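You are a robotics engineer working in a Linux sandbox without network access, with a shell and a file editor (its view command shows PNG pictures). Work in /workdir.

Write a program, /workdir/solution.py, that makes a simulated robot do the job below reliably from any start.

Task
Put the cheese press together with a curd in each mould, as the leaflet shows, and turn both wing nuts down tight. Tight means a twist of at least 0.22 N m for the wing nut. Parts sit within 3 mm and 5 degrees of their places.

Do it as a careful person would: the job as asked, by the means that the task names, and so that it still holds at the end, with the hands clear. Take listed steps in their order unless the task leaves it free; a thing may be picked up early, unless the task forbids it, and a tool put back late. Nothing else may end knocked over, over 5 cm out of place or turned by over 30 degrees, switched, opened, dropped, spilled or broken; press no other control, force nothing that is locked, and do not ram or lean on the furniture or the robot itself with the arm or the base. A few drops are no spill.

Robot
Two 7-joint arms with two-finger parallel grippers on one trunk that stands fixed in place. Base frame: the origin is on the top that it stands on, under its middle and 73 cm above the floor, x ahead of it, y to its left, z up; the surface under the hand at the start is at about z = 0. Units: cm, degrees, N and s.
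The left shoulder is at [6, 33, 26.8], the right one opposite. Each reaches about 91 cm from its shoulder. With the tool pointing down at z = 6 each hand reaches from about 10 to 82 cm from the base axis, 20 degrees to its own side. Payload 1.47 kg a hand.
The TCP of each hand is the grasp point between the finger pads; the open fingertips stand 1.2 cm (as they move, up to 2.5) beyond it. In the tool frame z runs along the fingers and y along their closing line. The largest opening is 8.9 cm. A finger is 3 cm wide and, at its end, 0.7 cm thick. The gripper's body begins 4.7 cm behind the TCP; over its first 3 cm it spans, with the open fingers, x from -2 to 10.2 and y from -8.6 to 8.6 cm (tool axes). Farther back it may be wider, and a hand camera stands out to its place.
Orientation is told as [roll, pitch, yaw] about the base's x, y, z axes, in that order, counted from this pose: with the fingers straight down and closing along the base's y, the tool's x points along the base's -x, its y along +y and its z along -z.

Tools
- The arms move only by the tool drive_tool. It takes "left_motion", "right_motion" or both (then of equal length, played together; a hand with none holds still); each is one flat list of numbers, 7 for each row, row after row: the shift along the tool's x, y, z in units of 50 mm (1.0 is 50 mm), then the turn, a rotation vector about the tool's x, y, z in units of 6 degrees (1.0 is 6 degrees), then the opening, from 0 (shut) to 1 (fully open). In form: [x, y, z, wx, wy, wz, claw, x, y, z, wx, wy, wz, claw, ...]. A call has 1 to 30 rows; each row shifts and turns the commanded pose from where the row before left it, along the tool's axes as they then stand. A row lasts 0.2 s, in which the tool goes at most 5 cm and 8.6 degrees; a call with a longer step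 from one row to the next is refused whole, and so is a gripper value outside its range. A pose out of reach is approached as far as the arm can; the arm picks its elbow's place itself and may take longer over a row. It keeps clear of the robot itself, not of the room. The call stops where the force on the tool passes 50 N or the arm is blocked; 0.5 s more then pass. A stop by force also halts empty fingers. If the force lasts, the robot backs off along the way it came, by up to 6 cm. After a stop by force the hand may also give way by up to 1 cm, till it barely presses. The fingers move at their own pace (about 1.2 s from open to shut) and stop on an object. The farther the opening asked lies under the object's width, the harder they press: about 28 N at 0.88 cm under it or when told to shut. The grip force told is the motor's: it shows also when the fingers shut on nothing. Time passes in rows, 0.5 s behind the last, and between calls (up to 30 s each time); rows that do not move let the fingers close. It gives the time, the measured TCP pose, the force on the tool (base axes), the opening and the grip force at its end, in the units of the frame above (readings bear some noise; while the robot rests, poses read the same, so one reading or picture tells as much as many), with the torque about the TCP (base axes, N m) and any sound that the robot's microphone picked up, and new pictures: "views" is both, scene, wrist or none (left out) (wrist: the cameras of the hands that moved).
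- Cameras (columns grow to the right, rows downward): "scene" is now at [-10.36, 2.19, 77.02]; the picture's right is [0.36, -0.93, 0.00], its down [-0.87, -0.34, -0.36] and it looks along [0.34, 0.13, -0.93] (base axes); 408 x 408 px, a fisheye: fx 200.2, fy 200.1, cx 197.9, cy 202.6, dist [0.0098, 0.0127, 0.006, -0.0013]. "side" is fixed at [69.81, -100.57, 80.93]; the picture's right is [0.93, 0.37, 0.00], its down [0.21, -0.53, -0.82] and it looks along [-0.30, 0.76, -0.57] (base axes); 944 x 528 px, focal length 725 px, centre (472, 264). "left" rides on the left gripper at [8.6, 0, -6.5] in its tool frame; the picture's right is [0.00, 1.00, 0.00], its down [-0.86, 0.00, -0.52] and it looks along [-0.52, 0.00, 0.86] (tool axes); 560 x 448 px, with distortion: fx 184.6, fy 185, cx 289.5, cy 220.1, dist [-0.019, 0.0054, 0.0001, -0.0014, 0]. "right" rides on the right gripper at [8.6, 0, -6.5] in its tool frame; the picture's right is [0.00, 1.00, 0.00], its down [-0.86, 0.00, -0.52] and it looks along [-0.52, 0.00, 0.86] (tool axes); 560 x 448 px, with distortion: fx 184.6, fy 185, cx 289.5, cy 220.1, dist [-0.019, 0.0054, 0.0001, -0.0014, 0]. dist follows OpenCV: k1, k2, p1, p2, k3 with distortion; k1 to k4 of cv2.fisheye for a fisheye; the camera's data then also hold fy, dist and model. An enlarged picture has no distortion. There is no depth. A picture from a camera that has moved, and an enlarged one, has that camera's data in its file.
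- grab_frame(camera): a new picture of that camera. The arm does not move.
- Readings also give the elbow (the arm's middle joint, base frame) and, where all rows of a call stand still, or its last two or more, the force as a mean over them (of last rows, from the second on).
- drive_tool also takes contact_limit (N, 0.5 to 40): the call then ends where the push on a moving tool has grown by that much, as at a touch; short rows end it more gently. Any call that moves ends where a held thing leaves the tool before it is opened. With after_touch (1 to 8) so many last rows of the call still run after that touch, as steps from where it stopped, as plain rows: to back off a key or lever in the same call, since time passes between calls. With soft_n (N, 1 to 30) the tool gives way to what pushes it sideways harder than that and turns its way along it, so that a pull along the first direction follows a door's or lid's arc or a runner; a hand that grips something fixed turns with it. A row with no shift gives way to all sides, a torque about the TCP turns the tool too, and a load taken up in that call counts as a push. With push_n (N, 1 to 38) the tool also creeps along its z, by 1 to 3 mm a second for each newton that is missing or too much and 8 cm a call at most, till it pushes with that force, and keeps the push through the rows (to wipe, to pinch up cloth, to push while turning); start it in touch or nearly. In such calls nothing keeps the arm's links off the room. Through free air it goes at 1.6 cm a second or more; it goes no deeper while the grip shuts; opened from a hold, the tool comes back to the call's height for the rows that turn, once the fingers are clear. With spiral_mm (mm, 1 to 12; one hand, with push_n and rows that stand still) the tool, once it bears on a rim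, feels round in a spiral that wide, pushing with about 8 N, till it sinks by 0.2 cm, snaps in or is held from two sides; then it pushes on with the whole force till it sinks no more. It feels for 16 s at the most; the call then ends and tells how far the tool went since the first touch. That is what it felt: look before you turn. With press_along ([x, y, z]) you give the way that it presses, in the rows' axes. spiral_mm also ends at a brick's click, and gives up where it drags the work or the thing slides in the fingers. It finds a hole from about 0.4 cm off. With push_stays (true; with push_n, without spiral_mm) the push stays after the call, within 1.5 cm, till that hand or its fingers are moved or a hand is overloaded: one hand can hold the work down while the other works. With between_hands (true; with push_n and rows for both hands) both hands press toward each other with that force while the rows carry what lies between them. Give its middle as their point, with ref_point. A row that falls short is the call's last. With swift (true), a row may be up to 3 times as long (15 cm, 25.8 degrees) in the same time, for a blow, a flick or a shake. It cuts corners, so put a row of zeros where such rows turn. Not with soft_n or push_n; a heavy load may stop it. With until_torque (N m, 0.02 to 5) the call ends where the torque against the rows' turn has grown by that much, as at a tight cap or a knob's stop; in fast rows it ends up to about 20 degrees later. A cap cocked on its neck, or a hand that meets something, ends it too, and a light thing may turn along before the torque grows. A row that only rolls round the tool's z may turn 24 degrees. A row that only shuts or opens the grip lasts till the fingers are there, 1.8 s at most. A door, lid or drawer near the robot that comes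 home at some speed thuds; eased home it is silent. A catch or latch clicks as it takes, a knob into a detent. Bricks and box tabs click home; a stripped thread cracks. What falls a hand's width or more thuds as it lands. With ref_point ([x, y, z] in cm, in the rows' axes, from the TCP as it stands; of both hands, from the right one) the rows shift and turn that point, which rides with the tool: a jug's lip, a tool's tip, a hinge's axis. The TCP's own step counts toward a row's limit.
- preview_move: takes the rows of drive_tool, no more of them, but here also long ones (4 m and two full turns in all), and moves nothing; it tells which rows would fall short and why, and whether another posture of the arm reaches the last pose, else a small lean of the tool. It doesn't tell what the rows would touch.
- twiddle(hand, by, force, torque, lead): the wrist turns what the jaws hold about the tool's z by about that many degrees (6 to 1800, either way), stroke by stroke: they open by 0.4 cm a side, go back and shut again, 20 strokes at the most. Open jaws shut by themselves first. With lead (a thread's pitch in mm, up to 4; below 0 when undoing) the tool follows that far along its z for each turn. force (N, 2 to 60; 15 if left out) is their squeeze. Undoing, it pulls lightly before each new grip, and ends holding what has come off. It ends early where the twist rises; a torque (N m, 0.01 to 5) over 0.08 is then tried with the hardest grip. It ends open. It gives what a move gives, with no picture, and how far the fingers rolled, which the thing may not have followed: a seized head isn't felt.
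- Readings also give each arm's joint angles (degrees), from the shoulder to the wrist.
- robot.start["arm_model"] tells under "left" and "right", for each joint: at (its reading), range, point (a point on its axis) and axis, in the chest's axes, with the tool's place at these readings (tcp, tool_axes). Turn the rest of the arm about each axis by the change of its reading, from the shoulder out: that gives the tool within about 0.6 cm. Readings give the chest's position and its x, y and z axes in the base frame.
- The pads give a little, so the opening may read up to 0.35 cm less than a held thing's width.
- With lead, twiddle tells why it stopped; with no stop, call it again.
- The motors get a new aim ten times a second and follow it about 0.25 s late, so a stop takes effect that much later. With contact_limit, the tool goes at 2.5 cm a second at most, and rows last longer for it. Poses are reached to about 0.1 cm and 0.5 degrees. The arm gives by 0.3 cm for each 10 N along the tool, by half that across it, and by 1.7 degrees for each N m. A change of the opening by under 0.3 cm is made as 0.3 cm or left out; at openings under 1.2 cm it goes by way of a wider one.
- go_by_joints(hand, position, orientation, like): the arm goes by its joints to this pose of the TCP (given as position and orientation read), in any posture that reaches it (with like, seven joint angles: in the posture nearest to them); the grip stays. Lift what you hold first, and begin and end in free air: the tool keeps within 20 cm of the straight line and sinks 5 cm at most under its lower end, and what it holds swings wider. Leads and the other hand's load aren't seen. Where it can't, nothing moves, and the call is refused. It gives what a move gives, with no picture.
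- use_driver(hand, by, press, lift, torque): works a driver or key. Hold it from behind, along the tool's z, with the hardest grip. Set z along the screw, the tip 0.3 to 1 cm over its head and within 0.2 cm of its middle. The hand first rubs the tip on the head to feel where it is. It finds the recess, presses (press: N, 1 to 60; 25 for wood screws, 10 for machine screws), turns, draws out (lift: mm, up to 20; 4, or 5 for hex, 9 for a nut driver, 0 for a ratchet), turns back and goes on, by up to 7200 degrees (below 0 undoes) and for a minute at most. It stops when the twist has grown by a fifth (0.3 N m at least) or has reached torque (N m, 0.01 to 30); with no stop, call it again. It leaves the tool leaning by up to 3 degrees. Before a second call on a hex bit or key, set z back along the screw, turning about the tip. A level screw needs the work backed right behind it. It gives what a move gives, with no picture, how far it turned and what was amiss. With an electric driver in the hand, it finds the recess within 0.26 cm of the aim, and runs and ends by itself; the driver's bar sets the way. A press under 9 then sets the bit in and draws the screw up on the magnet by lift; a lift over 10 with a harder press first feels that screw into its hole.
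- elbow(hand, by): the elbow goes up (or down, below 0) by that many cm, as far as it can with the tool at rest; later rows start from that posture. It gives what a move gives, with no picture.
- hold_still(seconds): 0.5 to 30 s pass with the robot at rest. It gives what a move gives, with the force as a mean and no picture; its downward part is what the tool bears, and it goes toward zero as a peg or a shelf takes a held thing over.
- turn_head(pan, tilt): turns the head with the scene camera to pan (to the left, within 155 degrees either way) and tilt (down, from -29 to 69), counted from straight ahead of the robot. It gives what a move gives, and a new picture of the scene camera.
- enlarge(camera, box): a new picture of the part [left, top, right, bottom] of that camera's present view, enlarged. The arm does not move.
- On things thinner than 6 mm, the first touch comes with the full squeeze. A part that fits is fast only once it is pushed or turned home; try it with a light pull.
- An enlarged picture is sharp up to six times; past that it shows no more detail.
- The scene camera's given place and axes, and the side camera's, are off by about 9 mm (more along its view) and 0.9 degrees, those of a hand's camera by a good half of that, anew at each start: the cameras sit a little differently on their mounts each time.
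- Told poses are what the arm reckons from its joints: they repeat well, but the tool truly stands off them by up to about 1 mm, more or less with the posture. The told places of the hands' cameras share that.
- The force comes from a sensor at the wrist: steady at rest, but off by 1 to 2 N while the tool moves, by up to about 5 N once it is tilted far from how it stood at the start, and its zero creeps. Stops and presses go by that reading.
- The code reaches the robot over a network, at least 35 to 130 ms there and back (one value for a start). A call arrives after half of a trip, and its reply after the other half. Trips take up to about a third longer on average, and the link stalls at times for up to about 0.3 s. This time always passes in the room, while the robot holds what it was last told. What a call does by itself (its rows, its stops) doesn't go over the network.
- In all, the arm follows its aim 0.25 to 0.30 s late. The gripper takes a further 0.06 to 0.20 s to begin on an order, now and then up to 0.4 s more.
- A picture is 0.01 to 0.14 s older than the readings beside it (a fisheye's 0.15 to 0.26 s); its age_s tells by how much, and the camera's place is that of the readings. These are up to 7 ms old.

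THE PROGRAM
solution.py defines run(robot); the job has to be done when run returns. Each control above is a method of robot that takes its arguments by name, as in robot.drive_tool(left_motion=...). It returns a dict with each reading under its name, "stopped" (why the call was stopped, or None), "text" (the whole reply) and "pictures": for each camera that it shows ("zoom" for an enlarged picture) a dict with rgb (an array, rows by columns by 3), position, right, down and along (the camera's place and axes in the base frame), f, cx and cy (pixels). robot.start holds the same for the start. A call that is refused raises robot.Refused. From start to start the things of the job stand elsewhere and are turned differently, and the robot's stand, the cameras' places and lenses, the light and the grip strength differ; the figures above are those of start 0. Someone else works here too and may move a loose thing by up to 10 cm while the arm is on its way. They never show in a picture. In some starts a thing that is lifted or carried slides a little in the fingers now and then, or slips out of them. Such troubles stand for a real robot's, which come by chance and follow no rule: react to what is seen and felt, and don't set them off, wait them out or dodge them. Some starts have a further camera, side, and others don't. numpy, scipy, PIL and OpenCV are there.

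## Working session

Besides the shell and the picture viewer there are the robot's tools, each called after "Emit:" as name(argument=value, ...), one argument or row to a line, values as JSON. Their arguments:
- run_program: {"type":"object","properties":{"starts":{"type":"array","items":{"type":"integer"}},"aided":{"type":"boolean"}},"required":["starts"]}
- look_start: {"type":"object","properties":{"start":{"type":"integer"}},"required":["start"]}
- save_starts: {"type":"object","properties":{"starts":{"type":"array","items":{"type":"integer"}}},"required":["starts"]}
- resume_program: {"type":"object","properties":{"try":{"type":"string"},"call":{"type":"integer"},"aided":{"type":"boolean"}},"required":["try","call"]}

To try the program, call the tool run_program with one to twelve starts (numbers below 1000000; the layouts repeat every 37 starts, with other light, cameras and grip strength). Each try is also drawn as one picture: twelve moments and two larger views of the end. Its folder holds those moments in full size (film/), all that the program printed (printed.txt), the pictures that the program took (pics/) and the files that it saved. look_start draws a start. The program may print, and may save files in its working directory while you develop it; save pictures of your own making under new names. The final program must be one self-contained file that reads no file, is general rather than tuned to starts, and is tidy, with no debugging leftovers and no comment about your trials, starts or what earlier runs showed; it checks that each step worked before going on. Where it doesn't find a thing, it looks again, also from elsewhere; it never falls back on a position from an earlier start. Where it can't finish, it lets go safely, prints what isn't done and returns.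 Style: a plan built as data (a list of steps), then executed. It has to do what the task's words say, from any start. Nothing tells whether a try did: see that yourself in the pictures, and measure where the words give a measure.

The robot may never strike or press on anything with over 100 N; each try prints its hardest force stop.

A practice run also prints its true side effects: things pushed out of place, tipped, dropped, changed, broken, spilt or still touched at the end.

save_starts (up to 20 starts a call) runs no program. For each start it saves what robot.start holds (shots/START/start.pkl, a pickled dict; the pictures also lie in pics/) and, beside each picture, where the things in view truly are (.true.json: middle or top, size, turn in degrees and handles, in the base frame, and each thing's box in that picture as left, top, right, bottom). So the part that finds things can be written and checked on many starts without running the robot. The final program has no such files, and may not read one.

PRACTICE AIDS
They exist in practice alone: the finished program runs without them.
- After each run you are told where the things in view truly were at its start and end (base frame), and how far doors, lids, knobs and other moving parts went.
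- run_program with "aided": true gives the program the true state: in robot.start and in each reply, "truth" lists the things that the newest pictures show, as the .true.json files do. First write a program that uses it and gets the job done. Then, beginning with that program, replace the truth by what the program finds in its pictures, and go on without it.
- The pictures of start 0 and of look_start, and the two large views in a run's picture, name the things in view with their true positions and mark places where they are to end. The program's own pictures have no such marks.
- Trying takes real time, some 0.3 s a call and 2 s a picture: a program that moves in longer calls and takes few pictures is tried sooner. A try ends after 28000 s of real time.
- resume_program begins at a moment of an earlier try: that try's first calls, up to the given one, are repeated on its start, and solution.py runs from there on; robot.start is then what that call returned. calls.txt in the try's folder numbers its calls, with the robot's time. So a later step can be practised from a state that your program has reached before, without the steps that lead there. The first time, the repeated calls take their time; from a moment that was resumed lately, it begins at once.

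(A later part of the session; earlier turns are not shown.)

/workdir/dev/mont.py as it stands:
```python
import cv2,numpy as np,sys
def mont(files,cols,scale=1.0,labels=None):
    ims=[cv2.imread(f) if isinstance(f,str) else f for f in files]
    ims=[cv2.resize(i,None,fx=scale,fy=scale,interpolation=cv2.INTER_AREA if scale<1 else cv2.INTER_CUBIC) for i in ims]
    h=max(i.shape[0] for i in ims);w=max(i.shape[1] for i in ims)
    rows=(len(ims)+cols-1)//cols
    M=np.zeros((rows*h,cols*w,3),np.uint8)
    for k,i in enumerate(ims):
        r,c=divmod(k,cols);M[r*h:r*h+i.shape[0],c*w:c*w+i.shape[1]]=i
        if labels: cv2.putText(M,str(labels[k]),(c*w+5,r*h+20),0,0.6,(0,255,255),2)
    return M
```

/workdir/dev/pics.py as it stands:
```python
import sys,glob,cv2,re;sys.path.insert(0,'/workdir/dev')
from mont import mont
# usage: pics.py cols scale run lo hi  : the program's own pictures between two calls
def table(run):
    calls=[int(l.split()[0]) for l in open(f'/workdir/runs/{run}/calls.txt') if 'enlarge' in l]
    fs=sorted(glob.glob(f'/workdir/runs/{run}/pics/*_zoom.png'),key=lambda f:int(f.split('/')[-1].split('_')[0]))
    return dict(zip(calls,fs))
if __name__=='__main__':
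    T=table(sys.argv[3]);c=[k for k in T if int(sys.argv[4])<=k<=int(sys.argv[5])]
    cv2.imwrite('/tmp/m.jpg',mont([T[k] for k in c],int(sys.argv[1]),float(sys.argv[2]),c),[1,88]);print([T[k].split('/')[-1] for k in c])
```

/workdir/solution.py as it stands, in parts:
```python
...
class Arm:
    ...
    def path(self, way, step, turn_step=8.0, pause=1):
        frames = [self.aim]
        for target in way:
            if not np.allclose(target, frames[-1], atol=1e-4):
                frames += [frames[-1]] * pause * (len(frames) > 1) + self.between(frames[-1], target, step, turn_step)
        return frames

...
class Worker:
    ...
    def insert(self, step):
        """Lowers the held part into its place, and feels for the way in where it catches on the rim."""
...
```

Emit:
run_program(
  starts=[109,110,111,112,113,114,115,116,117,118,119,120],
)

```text
start 109: the program ran to its end; ended at 1676 s after 1222 calls; force stops 0; side effects: none; picture: runs/056_start109/film.png
truly, at the start (base frame, cm): blue whey pan middle [26.0, 24.5, 2.0], turned -90.0 degrees; mould holder middle [38.8, 24.5, 2.7], turned -90.0 degrees; cheese mould middle [15.1, -17.1, 3.3], turned -106.0 degrees; curd round middle [33.2, -28.0, 3.1], turned -90.0 degrees; wooden plunger middle [41.5, -28.0, 4.6], turned -90.0 degrees; cheese mould middle [24.5, -36.5, 4.3], turned -90.0 degrees; curd round middle [32.3, -38.3, 3.1], turned 166.0 degrees; wooden plunger middle [41.5, -36.5, 4.6], turned -90.0 degrees; cheese mould middle [29.1, -48.6, 4.3], turned -116.0 degrees; curd round middle [42.4, -43.5, 3.1], turned 26.0 degrees; wooden plunger middle [51.6, -45.8, 4.6], turned 76.0 degrees; pale guide bar middle [13.6, 3.9, 0.7], turned -95.0 degrees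; dark press bar middle [47.5, -6.0, 1.9], turned -90.0 degrees; red spacer middle [48.0, 21.0, 5.0], turned -90.0 degrees; thick washer middle [48.0, 33.0, 2.1], turned -90.0 degrees; red spacer middle [48.0, 15.5, 5.0], turned -90.0 degrees
truly, at the end (base frame, cm): blue whey pan middle [35.6, -6.0, 4.1], turned 90.0 degrees; mould holder middle [35.5, -6.0, 5.2], turned -90.0 degrees; cheese mould middle [35.6, 0.7, 6.7], turned -111.0 degrees; curd round middle [35.6, -6.2, 5.9], turned -90.0 degrees; wooden plunger middle [35.7, -6.0, 11.6], turned -84.0 degrees; cheese mould middle [35.6, -12.8, 6.7], turned -69.0 degrees; curd round middle [35.5, 0.9, 5.9], turned 163.0 degrees; wooden plunger middle [35.6, -12.7, 11.6], turned -84.0 degrees; cheese mould middle [35.6, -6.0, 6.7], turned -114.0 degrees; curd round middle [35.7, -13.0, 5.9], turned 23.0 degrees; wooden plunger middle [35.7, 0.8, 11.6], turned 80.0 degrees; pale guide bar middle [35.6, -6.0, 12.3], turned -90.0 degrees; dark press bar middle [35.7, -6.0, 16.1], turned -90.0 degrees; red spacer middle [35.7, 8.1, 7.6], turned -95.0 degrees; thick washer middle [35.6, 8.1, 17.3], turned -85.0 degrees; red spacer middle [35.4, -20.3, 7.6], turned -78.0 degrees
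The wing nuts took 0.77 and 1.02 N m.
The press is put together and both wing nuts are tight.

start 110: the program ran to its end; ended at 1570 s after 1194 calls; force stops 0; side effects: none; picture: runs/056_start110/film.png
truly, at the start (base frame, cm): blue whey pan middle [26.0, 39.5, 2.0], turned -90.0 degrees; mould holder middle [38.8, 39.5, 2.7], turned -90.0 degrees; cheese mould middle [24.5, -13.0, 4.3], turned -90.0 degrees; curd round middle [33.2, -13.0, 3.1], turned -90.0 degrees; wooden plunger middle [41.5, -13.0, 4.6], turned -90.0 degrees; cheese mould middle [13.8, -19.4, 3.3], turned 55.0 degrees; curd round middle [34.0, -19.9, 3.1], turned 121.0 degrees; wooden plunger middle [41.5, -21.5, 4.6], turned -90.0 degrees; cheese mould middle [21.3, -31.5, 4.3], turned -114.0 degrees; curd round middle [51.0, -33.6, 3.1], turned 154.0 degrees; wooden plunger middle [34.1, -28.1, 4.6], turned 77.0 degrees; pale guide bar middle [15.8, 3.1, 0.7], turned 94.0 degrees; dark press bar middle [47.5, 9.0, 1.9], turned -90.0 degrees; red spacer middle [48.0, 36.0, 5.0], turned -90.0 degrees; thick washer middle [48.0, 48.0, 2.1], turned -90.0 degrees; red spacer middle [49.7, 31.4, 5.0], turned -68.0 degrees
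truly, at the end (base frame, cm): blue whey pan middle [35.5, 9.0, 4.1], turned -90.0 degrees; mould holder middle [35.5, 9.0, 5.2], turned -90.0 degrees; cheese mould middle [35.6, 9.1, 6.7], turned -89.0 degrees; curd round middle [35.5, 2.6, 5.9], turned -92.0 degrees; wooden plunger middle [35.7, 9.0, 11.6], turned -89.0 degrees; cheese mould middle [35.6, 15.8, 6.7], turned -53.0 degrees; curd round middle [35.6, 9.1, 5.9], turned 129.0 degrees; wooden plunger middle [35.7, 15.8, 11.6], turned -96.0 degrees; cheese mould middle [35.6, 2.4, 6.7], turned -33.0 degrees; curd round middle [35.5, 16.0, 5.9], turned 160.0 degrees; wooden plunger middle [35.6, 2.3, 11.6], turned 73.0 degrees; pale guide bar middle [35.6, 9.1, 12.3], turned 90.0 degrees; dark press bar middle [35.6, 8.9, 16.1], turned -90.0 degrees; red spacer middle [35.6, 23.2, 7.6], turned -93.0 degrees; thick washer middle [35.6, -5.2, 17.2], turned -85.0 degrees; red spacer middle [35.6, -5.2, 7.6], turned -59.0 degrees
At the guide bar: the fingers met something beside the guide bar
The wing nuts took 1.17 and 1.30 N m.
The press is put together and both wing nuts are tight.

start 111: the program ran to its end; ended at 1805 s after 1287 calls; force stops 0; side effects: none; picture: runs/056_start111/film.png
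truly, at the start (base frame, cm): blue whey pan middle [26.0, 34.5, 2.0], turned -90.0 degrees; mould holder middle [38.8, 34.5, 2.7], turned -90.0 degrees; cheese mould middle [15.6, -9.0, 3.3], turned 92.0 degrees; curd round middle [31.7, -17.9, 3.1], turned 167.0 degrees; wooden plunger middle [39.7, -20.2, 4.6], turned -93.0 degrees; cheese mould middle [24.3, -23.2, 4.3], turned -91.0 degrees; curd round middle [33.2, -26.5, 3.1], turned -90.0 degrees; wooden plunger middle [41.5, -26.5, 4.6], turned -90.0 degrees; cheese mould middle [20.6, -35.1, 4.3], turned -96.0 degrees; curd round middle [33.2, -35.0, 3.1], turned -90.0 degrees; wooden plunger middle [53.9, -33.9, 4.1], turned 77.0 degrees; pale guide bar middle [23.5, 4.0, 1.7], turned -90.0 degrees; dark press bar middle [48.6, -3.7, 1.9], turned 82.0 degrees; red spacer middle [50.4, 33.4, 5.0], turned -134.0 degrees; thick washer middle [48.0, 43.0, 2.1], turned -90.0 degrees; red spacer middle [48.0, 25.5, 5.0], turned -90.0 degrees
truly, at the end (base frame, cm): blue whey pan middle [35.7, 3.9, 4.1], turned -91.0 degrees; mould holder middle [35.8, 4.0, 5.2], turned -91.0 degrees; cheese mould middle [35.7, -2.6, 6.7], turned 91.0 degrees; curd round middle [36.0, 3.8, 5.9], turned 171.0 degrees; wooden plunger middle [35.7, 4.0, 11.6], turned -95.0 degrees; cheese mould middle [35.8, 3.9, 6.7], turned -95.0 degrees; curd round middle [35.8, -2.5, 5.9], turned -88.0 degrees; wooden plunger middle [35.7, -2.6, 11.6], turned -92.0 degrees; cheese mould middle [35.9, 10.6, 6.7], turned -137.0 degrees; curd round middle [36.0, 10.8, 5.9], turned -83.0 degrees; wooden plunger middle [35.9, 10.7, 11.6], turned 73.0 degrees; pale guide bar middle [35.8, 4.0, 12.3], turned -90.0 degrees; dark press bar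 middle [35.8, 4.0, 16.1], turned 90.0 degrees; red spacer middle [35.7, -10.2, 7.6], turned -153.0 degrees; thick washer middle [35.7, -10.2, 17.2], turned -82.0 degrees; red spacer middle [35.8, 18.3, 7.6], turned -82.0 degrees
At wing nut 2: the right hand did not get there: stopped in row 4 (right hand): the held thing left the tool; the commanded pose is now the measured one
The wing nuts took 0.81 and 1.24 N m.
The press is put together and both wing nuts are tight.

start 112: the program ran to its end; ended at 1742 s after 1292 calls; force stops 0; side effects: none; picture: runs/056_start112/film.png
truly, at the start (base frame, cm): blue whey pan middle [26.0, 34.5, 2.0], turned -90.0 degrees; mould holder middle [38.8, 34.5, 2.7], turned -90.0 degrees; cheese mould middle [24.5, -18.0, 4.3], turned -90.0 degrees; curd round middle [33.2, -18.0, 3.1], turned -90.0 degrees; wooden plunger middle [41.5, -18.0, 4.6], turned -90.0 degrees; cheese mould middle [15.3, -24.3, 3.3], turned -44.0 degrees; curd round middle [31.8, -26.4, 3.1], turned -157.0 degrees; wooden plunger middle [42.0, -24.8, 4.6], turned -87.0 degrees; cheese mould middle [20.0, -40.5, 3.9], turned -22.0 degrees; curd round middle [31.7, -37.0, 3.1], turned -86.0 degrees; wooden plunger middle [39.9, -40.9, 4.1], turned -61.0 degrees; pale guide bar middle [23.5, 4.0, 1.7], turned -90.0 degrees; dark press bar middle [47.5, 4.0, 1.9], turned -90.0 degrees; red spacer middle [49.9, 31.6, 5.0], turned 58.0 degrees; thick washer middle [48.0, 43.0, 2.1], turned -90.0 degrees; red spacer middle [50.3, 25.5, 5.0], turned -54.0 degrees
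truly, at the end (base frame, cm): blue whey pan middle [35.7, 3.9, 4.1], turned -90.0 degrees; mould holder middle [35.6, 4.0, 5.2], turned -90.0 degrees; cheese mould middle [35.6, 4.0, 6.7], turned -92.0 degrees; curd round middle [35.8, 10.5, 5.9], turned -83.0 degrees; wooden plunger middle [35.6, -2.8, 11.6], turned -88.0 degrees; cheese mould middle [35.6, 10.7, 6.7], turned -143.0 degrees; curd round middle [35.7, 4.2, 5.9], turned -161.0 degrees; wooden plunger middle [35.6, 3.9, 11.6], turned -85.0 degrees; cheese mould middle [35.6, -2.7, 6.7], turned -45.0 degrees; curd round middle [35.8, -2.6, 5.9], turned -93.0 degrees; wooden plunger middle [35.6, 10.6, 11.6], turned -64.0 degrees; pale guide bar middle [35.6, 4.0, 12.3], turned -90.0 degrees; dark press bar middle [35.6, 3.9, 16.1], turned -90.0 degrees; red spacer middle [35.6, -10.2, 7.6], turned 172.0 degrees; thick washer middle [35.6, -10.2, 17.2], turned -83.0 degrees; red spacer middle [35.7, 18.1, 7.6], turned -69.0 degrees
At the mould holder: the left hand did not get there: stopped in row 6 (left hand): the held thing left the tool; the commanded pose is now the measured one
At spacer 1: the spacer is not as it should be between the fingers
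At spacer 1: the left hand did not get there: stopped in row 3 (left hand): the held thing left the tool; the commanded pose is now the measured one
The wing nuts took 0.83 and 1.24 N m.
The press is put together and both wing nuts are tight.

start 113: the program ran to its end; ended at 1674 s after 1218 calls; force stops 0; side effects: none; picture: runs/056_start113/film.png
truly, at the start (base frame, cm): blue whey pan middle [26.0, 34.5, 2.0], turned -90.0 degrees; mould holder middle [38.8, 34.5, 2.7], turned -90.0 degrees; cheese mould middle [21.4, -17.9, 4.3], turned -46.0 degrees; curd round middle [31.3, -17.9, 3.1], turned 8.0 degrees; wooden plunger middle [42.8, -25.3, 4.6], turned -5.0 degrees; cheese mould middle [24.5, -26.5, 4.3], turned -90.0 degrees; curd round middle [33.5, -24.6, 3.1], turned -102.0 degrees; wooden plunger middle [49.8, -25.4, 4.6], turned -164.0 degrees; cheese mould middle [24.5, -35.0, 4.3], turned -90.0 degrees; curd round middle [33.2, -35.0, 3.1], turned -90.0 degrees; wooden plunger middle [41.5, -35.0, 4.6], turned -90.0 degrees; pale guide bar middle [17.3, 5.0, 0.7], turned -92.0 degrees; dark press bar middle [47.5, 4.0, 1.9], turned -90.0 degrees; red spacer middle [48.0, 31.0, 5.0], turned -90.0 degrees; thick washer middle [48.0, 43.0, 2.1], turned -90.0 degrees; red spacer middle [48.0, 25.5, 5.0], turned -90.0 degrees
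truly, at the end (base frame, cm): blue whey pan middle [35.6, 4.0, 4.1], turned -90.0 degrees; mould holder middle [35.7, 4.0, 5.2], turned -90.0 degrees; cheese mould middle [35.6, 3.9, 6.7], turned -46.0 degrees; curd round middle [35.8, 10.4, 5.9], turned 34.0 degrees; wooden plunger middle [35.6, -2.7, 11.6], turned -3.0 degrees; cheese mould middle [35.7, -2.7, 6.7], turned -84.0 degrees; curd round middle [35.8, -2.7, 5.9], turned -99.0 degrees; wooden plunger middle [35.6, 10.7, 11.6], turned -157.0 degrees; cheese mould middle [35.7, 10.6, 6.7], turned -85.0 degrees; curd round middle [35.7, 3.8, 5.9], turned -90.0 degrees; wooden plunger middle [35.6, 4.0, 11.6], turned -90.0 degrees; pale guide bar middle [35.6, 4.1, 12.3], turned -90.0 degrees; dark press bar middle [35.6, 4.0, 16.1], turned -90.0 degrees; red spacer middle [35.5, 18.2, 7.6], turned -91.0 degrees; thick washer middle [35.5, -10.2, 17.2], turned -85.0 degrees; red spacer middle [35.6, -10.1, 7.6], turned -97.0 degrees
The wing nuts took 0.93 and 0.96 N m.
The press is put together and both wing nuts are tight.

start 114: the program ran to its end; ended at 1629 s after 1229 calls; force stops 0; side effects: none; picture: runs/056_start114/film.png
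truly, at the start (base frame, cm): blue whey pan middle [24.5, 37.9, 2.0], turned -81.0 degrees; mould holder middle [38.8, 34.5, 2.7], turned -90.0 degrees; cheese mould middle [17.1, -17.0, 3.3], turned -101.0 degrees; curd round middle [33.2, -18.0, 3.1], turned -90.0 degrees; wooden plunger middle [41.5, -18.0, 4.6], turned -90.0 degrees; cheese mould middle [17.0, -26.5, 3.7], turned 30.0 degrees; curd round middle [32.5, -28.4, 3.1], turned -68.0 degrees; wooden plunger middle [41.5, -26.5, 4.6], turned -90.0 degrees; cheese mould middle [29.7, -38.9, 4.3], turned -156.0 degrees; curd round middle [49.6, -38.2, 3.1], turned 108.0 degrees; wooden plunger middle [41.5, -35.0, 4.6], turned -90.0 degrees; pale guide bar middle [20.3, 6.9, 1.7], turned 71.0 degrees; dark press bar middle [47.5, 4.0, 1.9], turned -90.0 degrees; red spacer middle [48.0, 31.0, 5.0], turned -90.0 degrees; thick washer middle [48.0, 43.0, 2.1], turned -90.0 degrees; red spacer middle [48.0, 25.5, 5.0], turned -90.0 degrees
truly, at the end (base frame, cm): blue whey pan middle [35.6, 4.0, 4.1], turned 90.0 degrees; mould holder middle [35.5, 3.8, 5.2], turned -90.0 degrees; cheese mould middle [35.6, -2.7, 6.7], turned -99.0 degrees; curd round middle [35.7, 3.8, 5.9], turned -90.0 degrees; wooden plunger middle [35.5, 10.7, 11.6], turned -85.0 degrees; cheese mould middle [35.5, 10.5, 6.7], turned -46.0 degrees; curd round middle [35.7, -2.6, 5.9], turned -89.0 degrees; wooden plunger middle [35.6, -2.6, 11.6], turned -86.0 degrees; cheese mould middle [35.6, 3.9, 6.7], turned -155.0 degrees; curd round middle [35.7, 10.4, 6.0], turned 107.0 degrees; wooden plunger middle [35.5, 4.1, 11.6], turned -90.0 degrees; pale guide bar middle [35.6, 4.0, 12.3], turned 90.0 degrees; dark press bar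 middle [35.6, 4.1, 16.1], turned -90.0 degrees; red spacer middle [35.6, -10.2, 7.6], turned -98.0 degrees; thick washer middle [35.5, 18.2, 17.3], turned -86.0 degrees; red spacer middle [35.6, 18.2, 7.6], turned -74.0 degrees
At curd 2: the right hand did not get there: stopped in row 3 (right hand): the held thing left the tool; the commanded pose is now the measured one
At the press bar: the left hand did not get there: stopped in row 4 (left hand): the held thing left the tool; the commanded pose is now the measured one
The wing nuts took 0.75 and 1.25 N m.
The press is put together and both wing nuts are tight.

start 115: the program ran to its end; ended at 1683 s after 1269 calls; force stops 0; side effects: none; picture: runs/056_start115/film.png
truly, at the start (base frame, cm): blue whey pan middle [26.0, 39.5, 2.0], turned -90.0 degrees; mould holder middle [38.8, 39.5, 2.7], turned -90.0 degrees; cheese mould middle [24.5, -13.0, 4.3], turned -90.0 degrees; curd round middle [40.2, -12.4, 3.1], turned -6.0 degrees; wooden plunger middle [50.0, -14.1, 4.6], turned 11.0 degrees; cheese mould middle [14.4, -21.2, 3.3], turned 72.0 degrees; curd round middle [29.7, -22.2, 3.1], turned 62.0 degrees; wooden plunger middle [41.5, -21.5, 4.6], turned -90.0 degrees; cheese mould middle [24.5, -35.7, 3.9], turned 32.0 degrees; curd round middle [37.6, -28.9, 3.1], turned 158.0 degrees; wooden plunger middle [53.4, -35.2, 4.1], turned 124.0 degrees; pale guide bar middle [23.5, 9.0, 1.7], turned -90.0 degrees; dark press bar middle [47.5, 9.0, 1.9], turned -90.0 degrees; red spacer middle [48.0, 36.0, 5.0], turned -90.0 degrees; thick washer middle [48.0, 48.0, 2.1], turned -90.0 degrees; red spacer middle [47.0, 28.3, 5.0], turned -123.0 degrees
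truly, at the end (base frame, cm): blue whey pan middle [35.6, 8.9, 4.1], turned -90.0 degrees; mould holder middle [35.5, 9.1, 5.2], turned -90.0 degrees; cheese mould middle [35.5, 9.0, 6.7], turned -90.0 degrees; curd round middle [35.6, 2.6, 5.9], turned -2.0 degrees; wooden plunger middle [35.6, 2.3, 11.6], turned 3.0 degrees; cheese mould middle [35.4, 15.9, 6.7], turned -54.0 degrees; curd round middle [35.7, 8.8, 5.9], turned 61.0 degrees; wooden plunger middle [35.5, 9.1, 11.6], turned -97.0 degrees; cheese mould middle [35.5, 2.4, 6.7], turned 33.0 degrees; curd round middle [35.3, 16.0, 6.0], turned 159.0 degrees; wooden plunger middle [35.5, 15.8, 11.6], turned 149.0 degrees; pale guide bar middle [35.6, 9.0, 12.3], turned -90.0 degrees; dark press bar middle [35.6, 9.1, 16.1], turned -90.0 degrees; red spacer middle [35.5, 23.1, 7.6], turned -70.0 degrees; thick washer middle [35.6, 23.2, 17.3], turned -86.0 degrees; red spacer middle [35.6, -5.2, 7.6], turned -117.0 degrees
At the guide bar: the left hand did not get there: stopped in row 3 (left hand): the held thing left the tool; the commanded pose is now the measured one
The wing nuts took 0.76 and 1.33 N m.
The press is put together and both wing nuts are tight.

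start 116: the program ran to its end; ended at 1689 s after 1252 calls; force stops 0; side effects: none; picture: runs/056_start116/film.png
truly, at the start (base frame, cm): blue whey pan middle [25.7, 36.8, 2.0], turned 87.0 degrees; mould holder middle [38.8, 34.5, 2.7], turned -90.0 degrees; cheese mould middle [16.5, -9.2, 3.3], turned -69.0 degrees; curd round middle [33.2, -18.0, 3.1], turned -90.0 degrees; wooden plunger middle [50.6, -20.8, 4.6], turned 131.0 degrees; cheese mould middle [15.7, -25.0, 3.3], turned 53.0 degrees; curd round middle [33.2, -26.5, 3.1], turned -90.0 degrees; wooden plunger middle [39.7, -18.3, 4.6], turned -91.0 degrees; cheese mould middle [20.0, -40.3, 4.0], turned 29.0 degrees; curd round middle [33.2, -35.0, 3.1], turned -90.0 degrees; wooden plunger middle [41.5, -35.0, 4.6], turned -90.0 degrees; pale guide bar middle [23.5, 4.0, 1.7], turned -90.0 degrees; dark press bar middle [47.5, 4.0, 1.9], turned -90.0 degrees; red spacer middle [48.0, 31.0, 5.0], turned -90.0 degrees; thick washer middle [48.0, 43.0, 2.1], turned -90.0 degrees; red spacer middle [48.0, 25.5, 5.0], turned -90.0 degrees
truly, at the end (base frame, cm): blue whey pan middle [35.6, 4.1, 4.1], turned -90.0 degrees; mould holder middle [35.5, 4.0, 5.2], turned -90.0 degrees; cheese mould middle [35.6, 4.2, 6.7], turned -71.0 degrees; curd round middle [35.6, 4.4, 5.9], turned -92.0 degrees; wooden plunger middle [35.5, 10.7, 11.6], turned 133.0 degrees; cheese mould middle [35.5, 10.6, 6.7], turned -52.0 degrees; curd round middle [35.5, -2.4, 5.9], turned -98.0 degrees; wooden plunger middle [35.6, 4.2, 11.6], turned -93.0 degrees; cheese mould middle [35.6, -2.6, 6.7], turned 15.0 degrees; curd round middle [35.6, 10.6, 6.0], turned -87.0 degrees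; wooden plunger middle [35.5, -2.7, 11.6], turned -96.0 degrees; pale guide bar middle [35.6, 4.0, 12.3], turned -90.0 degrees; dark press bar middle [35.6, 4.1, 16.1], turned -90.0 degrees; red spacer middle [35.4, -10.2, 7.6], turned -90.0 degrees; thick washer middle [35.6, 18.2, 17.3], turned -96.0 degrees; red spacer middle [35.5, 18.3, 7.6], turned -79.0 degrees
At the guide bar: the fingers met something beside the guide bar
The wing nuts took 0.76 and 1.29 N m.
The press is put together and both wing nuts are tight.

start 117: the program ran to its end; ended at 1622 s after 1260 calls; force stops 0; side effects: none; picture: runs/056_start117/film.png
truly, at the start (base frame, cm): blue whey pan middle [26.0, 34.5, 2.0], turned -90.0 degrees; mould holder middle [38.8, 34.5, 2.7], turned -90.0 degrees; cheese mould middle [15.7, -19.3, 3.3], turned 53.0 degrees; curd round middle [33.2, -18.0, 3.1], turned -90.0 degrees; wooden plunger middle [41.5, -18.0, 4.6], turned -90.0 degrees; cheese mould middle [26.1, -23.5, 4.3], turned 97.0 degrees; curd round middle [33.2, -26.5, 3.1], turned -90.0 degrees; wooden plunger middle [41.5, -26.5, 4.6], turned -90.0 degrees; cheese mould middle [22.1, -35.1, 4.3], turned 103.0 degrees; curd round middle [31.7, -33.2, 3.1], turned 80.0 degrees; wooden plunger middle [39.9, -33.2, 4.6], turned -1.0 degrees; pale guide bar middle [19.5, 2.8, 1.5], turned -90.0 degrees; dark press bar middle [47.4, 6.7, 1.9], turned -88.0 degrees; red spacer middle [50.4, 30.2, 5.0], turned 139.0 degrees; thick washer middle [48.0, 43.0, 2.1], turned -90.0 degrees; red spacer middle [48.0, 25.5, 5.0], turned -90.0 degrees
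truly, at the end (base frame, cm): blue whey pan middle [35.6, 4.1, 4.1], turned -90.0 degrees; mould holder middle [35.5, 4.1, 5.2], turned -90.0 degrees; cheese mould middle [35.5, 10.8, 6.7], turned -56.0 degrees; curd round middle [35.9, -2.7, 5.9], turned -89.0 degrees; wooden plunger middle [35.6, -2.6, 11.6], turned -96.0 degrees; cheese mould middle [35.6, 4.1, 6.7], turned 99.0 degrees; curd round middle [35.4, 11.0, 5.9], turned -86.0 degrees; wooden plunger middle [35.5, 4.0, 11.6], turned -89.0 degrees; cheese mould middle [35.7, -2.6, 6.7], turned 172.0 degrees; curd round middle [35.7, 4.2, 5.9], turned 82.0 degrees; wooden plunger middle [35.6, 10.8, 11.6], turned -10.0 degrees; pale guide bar middle [35.5, 4.1, 12.3], turned -90.0 degrees; dark press bar middle [35.6, 4.1, 16.1], turned -90.0 degrees; red spacer middle [35.5, -10.2, 7.6], turned 130.0 degrees; thick washer middle [35.6, -10.2, 17.2], turned -82.0 degrees; red spacer middle [35.5, 18.3, 7.6], turned -107.0 degrees
The wing nuts took 1.17 and 1.16 N m.
The press is put together and both wing nuts are tight.

start 118: the program ran to its end; ended at 1474 s after 1144 calls; force stops 0; side effects: none; picture: runs/056_start118/film.png
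truly, at the start (base frame, cm): blue whey pan middle [26.0, 14.5, 2.0], turned -90.0 degrees; mould holder middle [38.8, 14.5, 2.7], turned -90.0 degrees; cheese mould middle [22.1, -37.5, 4.3], turned 163.0 degrees; curd round middle [38.1, -37.9, 3.1], turned -164.0 degrees; wooden plunger middle [41.3, -46.7, 4.6], turned -24.0 degrees; cheese mould middle [15.2, -46.6, 3.3], turned -54.0 degrees; curd round middle [33.2, -46.5, 3.1], turned -90.0 degrees; wooden plunger middle [49.9, -48.3, 4.6], turned -42.0 degrees; cheese mould middle [20.8, -57.8, 4.3], turned -88.0 degrees; curd round middle [33.4, -58.9, 3.1], turned 127.0 degrees; wooden plunger middle [41.5, -55.0, 4.6], turned -90.0 degrees; pale guide bar middle [23.5, -16.0, 1.7], turned -90.0 degrees; dark press bar middle [47.5, -16.0, 1.9], turned -90.0 degrees; red spacer middle [47.0, 9.3, 5.0], turned 34.0 degrees; thick washer middle [48.0, 23.0, 2.1], turned -90.0 degrees; red spacer middle [46.0, 5.1, 5.0], turned -153.0 degrees
truly, at the end (base frame, cm): blue whey pan middle [35.6, -15.8, 4.1], turned -90.0 degrees; mould holder middle [35.5, -15.8, 5.2], turned -91.0 degrees; cheese mould middle [35.5, -22.6, 6.7], turned -104.0 degrees; curd round middle [35.6, -8.9, 6.0], turned -178.0 degrees; cheese mould middle [35.7, -9.1, 6.7], turned -86.0 degrees; curd round middle [35.6, -16.0, 6.0], turned -87.0 degrees; wooden plunger middle [35.6, -9.1, 11.7], turned -35.0 degrees; cheese mould middle [35.5, -15.8, 6.7], turned -89.0 degrees; curd round middle [35.7, -22.6, 6.0], turned 128.0 degrees; pale guide bar middle [35.5, -16.0, 12.3], turned -90.0 degrees; dark press bar middle [35.5, -16.0, 16.2], turned -90.0 degrees; red spacer middle [35.5, -1.8, 7.6], turned 22.0 degrees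; thick washer middle [35.6, -1.8, 17.4], turned -98.0 degrees; red spacer middle [35.5, -30.2, 7.6], turned -152.0 degrees; thick washer middle [35.5, -30.2, 17.3], turned -93.0 degrees; wing nut middle [35.5, -30.2, 18.7], turned 114.0 degrees
The wing nuts took 1.24 and 0.88 N m.
The press is put together and both wing nuts are tight.

start 119: the program ran to its end; ended at 1663 s after 1236 calls; force stops 0; side effects: none; picture: runs/056_start119/film.png
truly, at the start (base frame, cm): blue whey pan middle [26.0, 34.5, 2.0], turned -90.0 degrees; mould holder middle [38.8, 34.5, 2.7], turned -90.0 degrees; cheese mould middle [15.7, -6.6, 3.3], turned 76.0 degrees; curd round middle [33.2, -18.0, 3.1], turned -90.0 degrees; wooden plunger middle [41.5, -18.0, 4.6], turned -90.0 degrees; cheese mould middle [20.8, -27.1, 4.3], turned -98.0 degrees; curd round middle [32.7, -25.1, 3.1], turned -135.0 degrees; wooden plunger middle [41.5, -26.5, 4.6], turned -90.0 degrees; cheese mould middle [18.1, -35.0, 3.9], turned -88.0 degrees; curd round middle [27.9, -36.5, 3.1], turned 113.0 degrees; wooden plunger middle [44.6, -40.6, 4.2], turned -10.0 degrees; pale guide bar middle [23.5, 4.0, 1.7], turned -90.0 degrees; dark press bar middle [47.5, 4.0, 1.9], turned -90.0 degrees; red spacer middle [47.7, 51.8, 0.9], turned 14.0 degrees; thick washer middle [48.0, 43.0, 2.1], turned -90.0 degrees; red spacer middle [48.0, 25.5, 5.0], turned -90.0 degrees
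truly, at the end (base frame, cm): blue whey pan middle [35.4, 4.0, 4.1], turned -91.0 degrees; mould holder middle [35.3, 3.9, 5.2], turned -91.0 degrees; cheese mould middle [35.5, 3.9, 6.7], turned 73.0 degrees; curd round middle [35.0, -2.4, 5.9], turned -87.0 degrees; wooden plunger middle [35.3, -2.6, 11.6], turned -94.0 degrees; cheese mould middle [35.2, -2.6, 6.7], turned -57.0 degrees; curd round middle [35.6, 3.8, 5.9], turned -142.0 degrees; wooden plunger middle [35.4, 4.0, 11.6], turned -92.0 degrees; cheese mould middle [35.5, 10.6, 6.7], turned -149.0 degrees; curd round middle [35.6, 10.4, 5.9], turned 118.0 degrees; wooden plunger middle [35.5, 10.6, 11.6], turned -16.0 degrees; pale guide bar middle [35.4, 4.0, 12.3], turned -91.0 degrees; dark press bar middle [35.4, 4.1, 16.1], turned -91.0 degrees; red spacer middle [35.3, -10.2, 7.6], turned -143.0 degrees; thick washer middle [35.3, -10.2, 17.2], turned -84.0 degrees; red spacer middle [35.5, 18.3, 7.6], turned -76.0 degrees
At spacer 2: the left hand did not get there: stopped in row 28 (left hand): the held thing left the tool; the commanded pose is now the measured one
At spacer 2: the spacer has shifted
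The wing nuts took 1.36 and 1.30 N m.
The press is put together and both wing nuts are tight.

start 120: the program ran to its end; ended at 1642 s after 1228 calls; force stops 0; side effects: none; picture: runs/056_start120/film.png
truly, at the start (base frame, cm): blue whey pan middle [26.0, 34.5, 2.0], turned -90.0 degrees; mould holder middle [38.8, 34.5, 2.7], turned -90.0 degrees; cheese mould middle [15.2, -13.5, 3.3], turned 178.0 degrees; curd round middle [33.2, -18.0, 3.1], turned -90.0 degrees; wooden plunger middle [41.5, -18.0, 4.6], turned -90.0 degrees; cheese mould middle [16.7, -25.3, 3.7], turned -122.0 degrees; curd round middle [35.4, -27.1, 3.1], turned -32.0 degrees; wooden plunger middle [43.3, -29.5, 4.6], turned 138.0 degrees; cheese mould middle [18.3, -37.0, 3.9], turned -177.0 degrees; curd round middle [33.2, -35.0, 3.1], turned -90.0 degrees; wooden plunger middle [43.5, -41.0, 4.1], turned 15.0 degrees; pale guide bar middle [23.5, 4.0, 1.7], turned -90.0 degrees; dark press bar middle [47.5, 4.0, 1.9], turned -90.0 degrees; red spacer middle [45.9, 30.3, 5.0], turned -34.0 degrees; thick washer middle [48.0, 43.0, 2.1], turned -90.0 degrees; red spacer middle [48.0, 25.5, 5.0], turned -90.0 degrees
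truly, at the end (base frame, cm): blue whey pan middle [35.5, 4.2, 4.1], turned -90.0 degrees; mould holder middle [35.5, 4.0, 5.2], turned -90.0 degrees; cheese mould middle [35.6, 4.0, 6.7], turned 179.0 degrees; curd round middle [35.8, -2.9, 5.9], turned -95.0 degrees; wooden plunger middle [35.6, -2.7, 11.6], turned -83.0 degrees; cheese mould middle [35.6, -2.7, 6.7], turned -43.0 degrees; curd round middle [35.7, 10.4, 5.9], turned -27.0 degrees; wooden plunger middle [35.6, 4.0, 11.6], turned 132.0 degrees; cheese mould middle [35.6, 10.6, 6.7], turned 138.0 degrees; curd round middle [35.8, 3.9, 5.9], turned -90.0 degrees; wooden plunger middle [35.5, 10.6, 11.6], turned 15.0 degrees; pale guide bar middle [35.5, 4.1, 12.3], turned -90.0 degrees; dark press bar middle [35.5, 4.1, 16.1], turned -90.0 degrees; red spacer middle [35.6, 18.2, 7.6], turned -44.0 degrees; thick washer middle [35.5, -10.2, 17.2], turned -84.0 degrees; red spacer middle [35.5, -10.2, 7.6], turned -103.0 degrees
At the pan: the fingers met something beside the pan
The wing nuts took 0.77 and 1.22 N m.
The press is put together and both wing nuts are tight.
```

```bash
cd /workdir; cmp solution.py runs/056_start120/solution.py && echo "solution.py is the file that ran"; python3 dev/lint.py solution.py; grep -n -i "# dev\|note(\|SHOW(\|DEBUG\|pickle\|open(\|imwrite\|truth\|trial\|TODO" solution.py; sed -n 1,32p solution.py; tail -24 solution.py
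python3 - <<'E'
import sys;sys.path.insert(0,'dev')
from pics import *
fs,names=[],[]
for s in range(109,121):
    T=table(f'056_start{s}');K=sorted(T)
    fs+=[T[K[-5]],T[K[-1]]];names+=[s,s]
cv2.imwrite('/tmp/m.jpg',mont(fs,6,0.42,names),[1,90])
E
```

```text
solution.py is the file that ran
unused globals {'run'}
stored-only attrs set()
"""Puts the cheese press together as its leaflet shows and turns both wing nuts down tight.

Units are cm, degrees and N. A pose is a 4 x 4 matrix in the robot's base frame.
"""
import collections
import contextlib
import functools
import heapq
import itertools
from dataclasses import dataclass, replace

import cv2
import numpy as np
from scipy import ndimage
from scipy.optimize import least_squares
from scipy.spatial import ConvexHull
from scipy.spatial.distance import cdist
from scipy.spatial.transform import Rotation

# ---------------------------------------------------------------- geometry

X, Y, Z = np.eye(3)


def turn(vector):
    """Rotation matrix (or matrices) of a rotation vector in degrees."""
    return Rotation.from_rotvec(vector, degrees=True).as_matrix()


def turn_vector(matrix):
    return Rotation.from_matrix(matrix).as_rotvec(degrees=True)

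        *(RunDown(f"running down wing nut {n}", f"wing nut {n}") for n in (2, 1)),
        Tighten("tightening the wing nuts", ("wing nut 1", "wing nut 2"), TIGHT)]


def run(robot):
    worker, attempts, setbacks, trouble = Worker(robot, PLAN), collections.Counter(), [], None
    while worker.undone():
        step = worker.undone()[0]
        if attempts[step] == ATTEMPTS or len(setbacks) == SETBACKS or REPEATS in map(setbacks.count, setbacks):
            break
        attempts[step] += 1
        try:
            if trouble:
                worker.recover(trouble)
                trouble = None
            if worker.undone()[:1] == [step]:
                worker.perform(step)
        except Exception as error:
            trouble = error
            setbacks.append(f"At {step.name}: {error}")
            print(setbacks[-1])
    worker.stand_down()
    left = ", ".join(step.name for step in worker.undone())
    print(f"Not done: {left}." if left else "The press is put together and both wing nuts are tight.")
```

View /tmp/m.jpg

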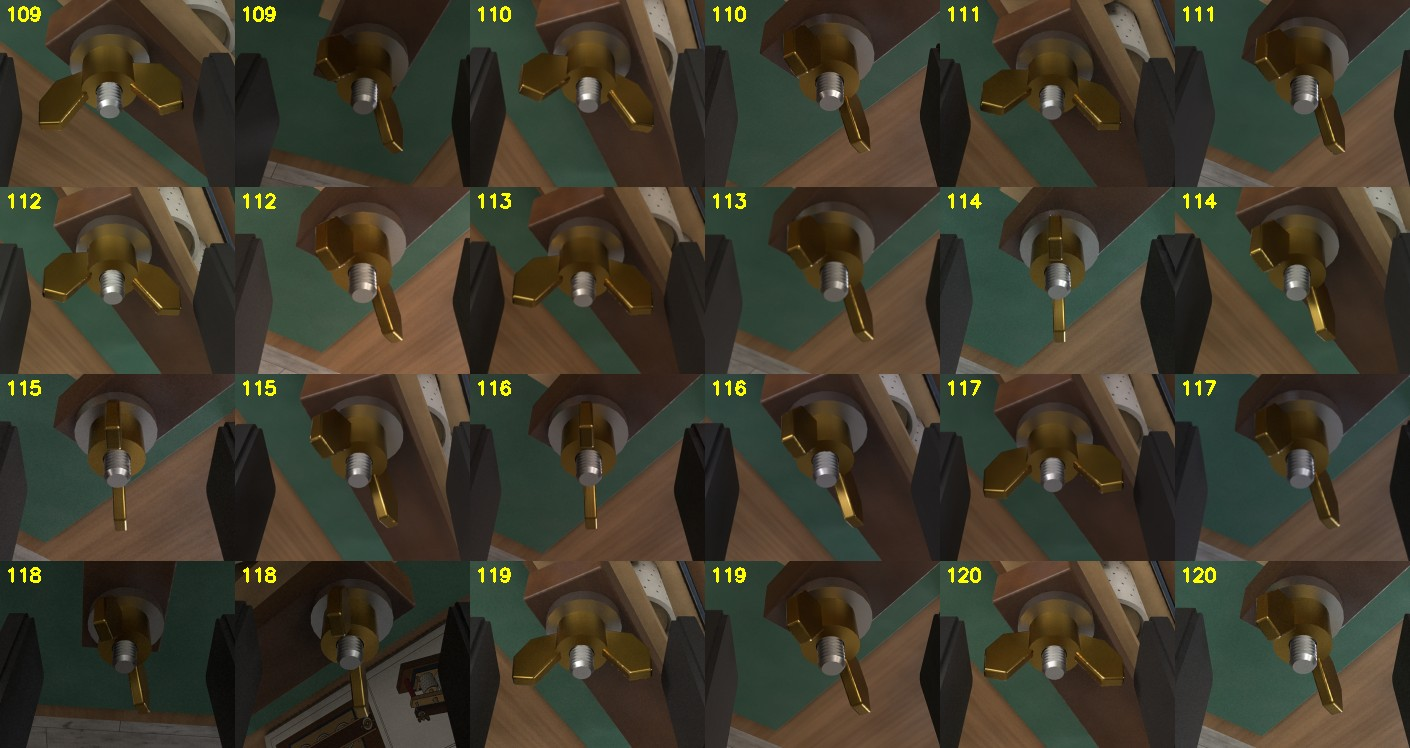

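View /workdir/runs/056_start118/film.png

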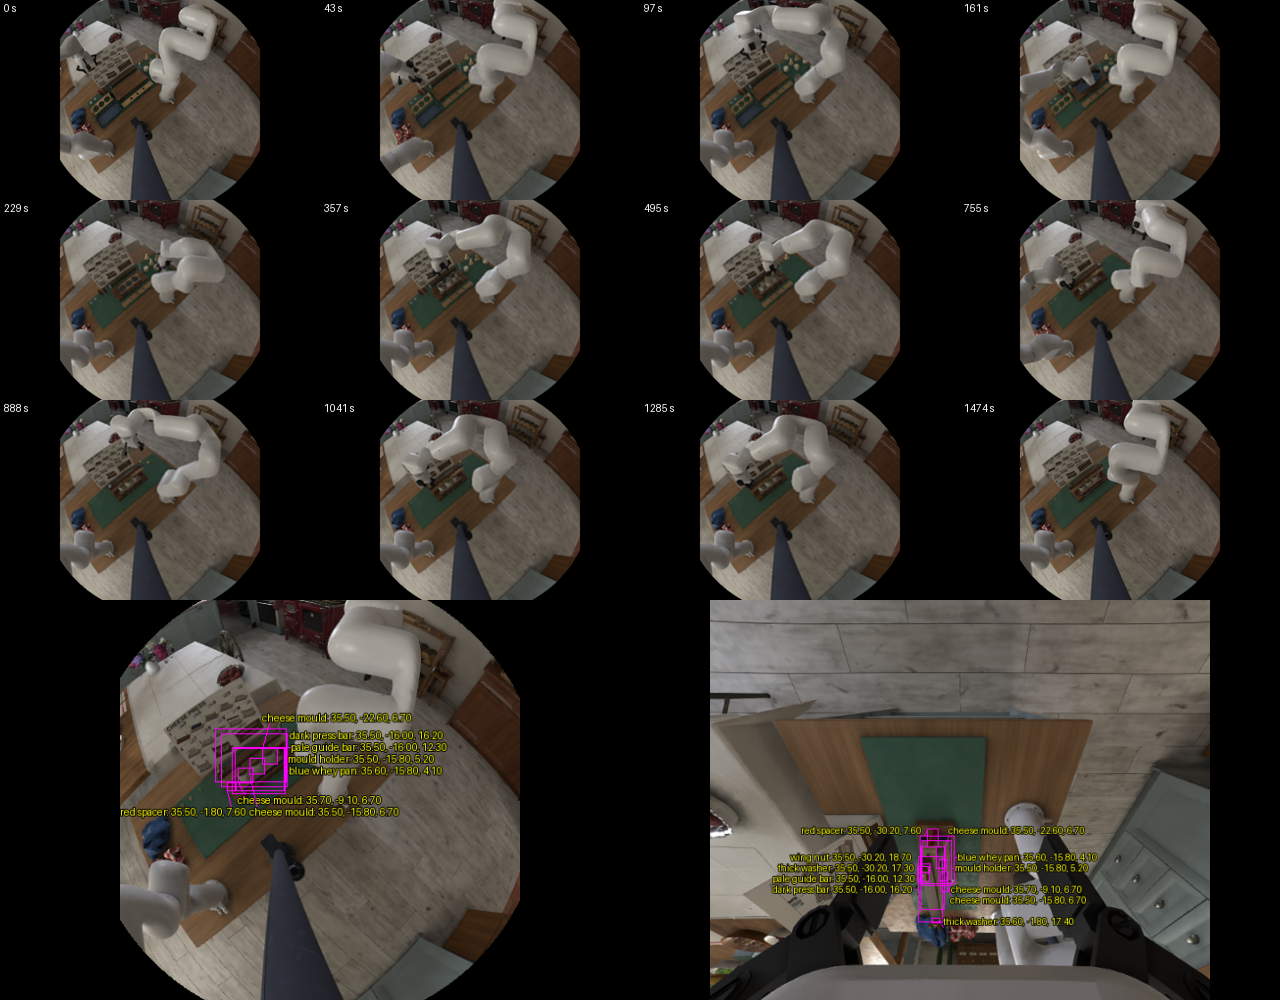

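```bash
cd /workdir && ls -l solution.py && python3 -m py_compile solution.py && echo compiles && md5sum solution.py && find . -path '*056*' -name 'solution.py' -exec md5sum {} + | head -15
```

```text
-rw-r--r-- 1 agent agent 113987 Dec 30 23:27 solution.py
compiles
7f6df3cd9cccd6f623b00b3b36159ffa  solution.py
7f6df3cd9cccd6f623b00b3b36159ffa  ./runs/056_start112/solution.py
7f6df3cd9cccd6f623b00b3b36159ffa  ./runs/056_start114/solution.py
7f6df3cd9cccd6f623b00b3b36159ffa  ./runs/056_start110/solution.py
7f6df3cd9cccd6f623b00b3b36159ffa  ./runs/056_start119/solution.py
7f6df3cd9cccd6f623b00b3b36159ffa  ./runs/056_start111/solution.py
7f6df3cd9cccd6f623b00b3b36159ffa  ./runs/056_start118/solution.py
7f6df3cd9cccd6f623b00b3b36159ffa  ./runs/056_start116/solution.py
7f6df3cd9cccd6f623b00b3b36159ffa  ./runs/056_start109/solution.py
7f6df3cd9cccd6f623b00b3b36159ffa  ./runs/056_start113/solution.py
7f6df3cd9cccd6f623b00b3b36159ffa  ./runs/056_start115/solution.py
7f6df3cd9cccd6f623b00b3b36159ffa  ./runs/056_start120/solution.py
7f6df3cd9cccd6f623b00b3b36159ffa  ./runs/056_start117/solution.py
```

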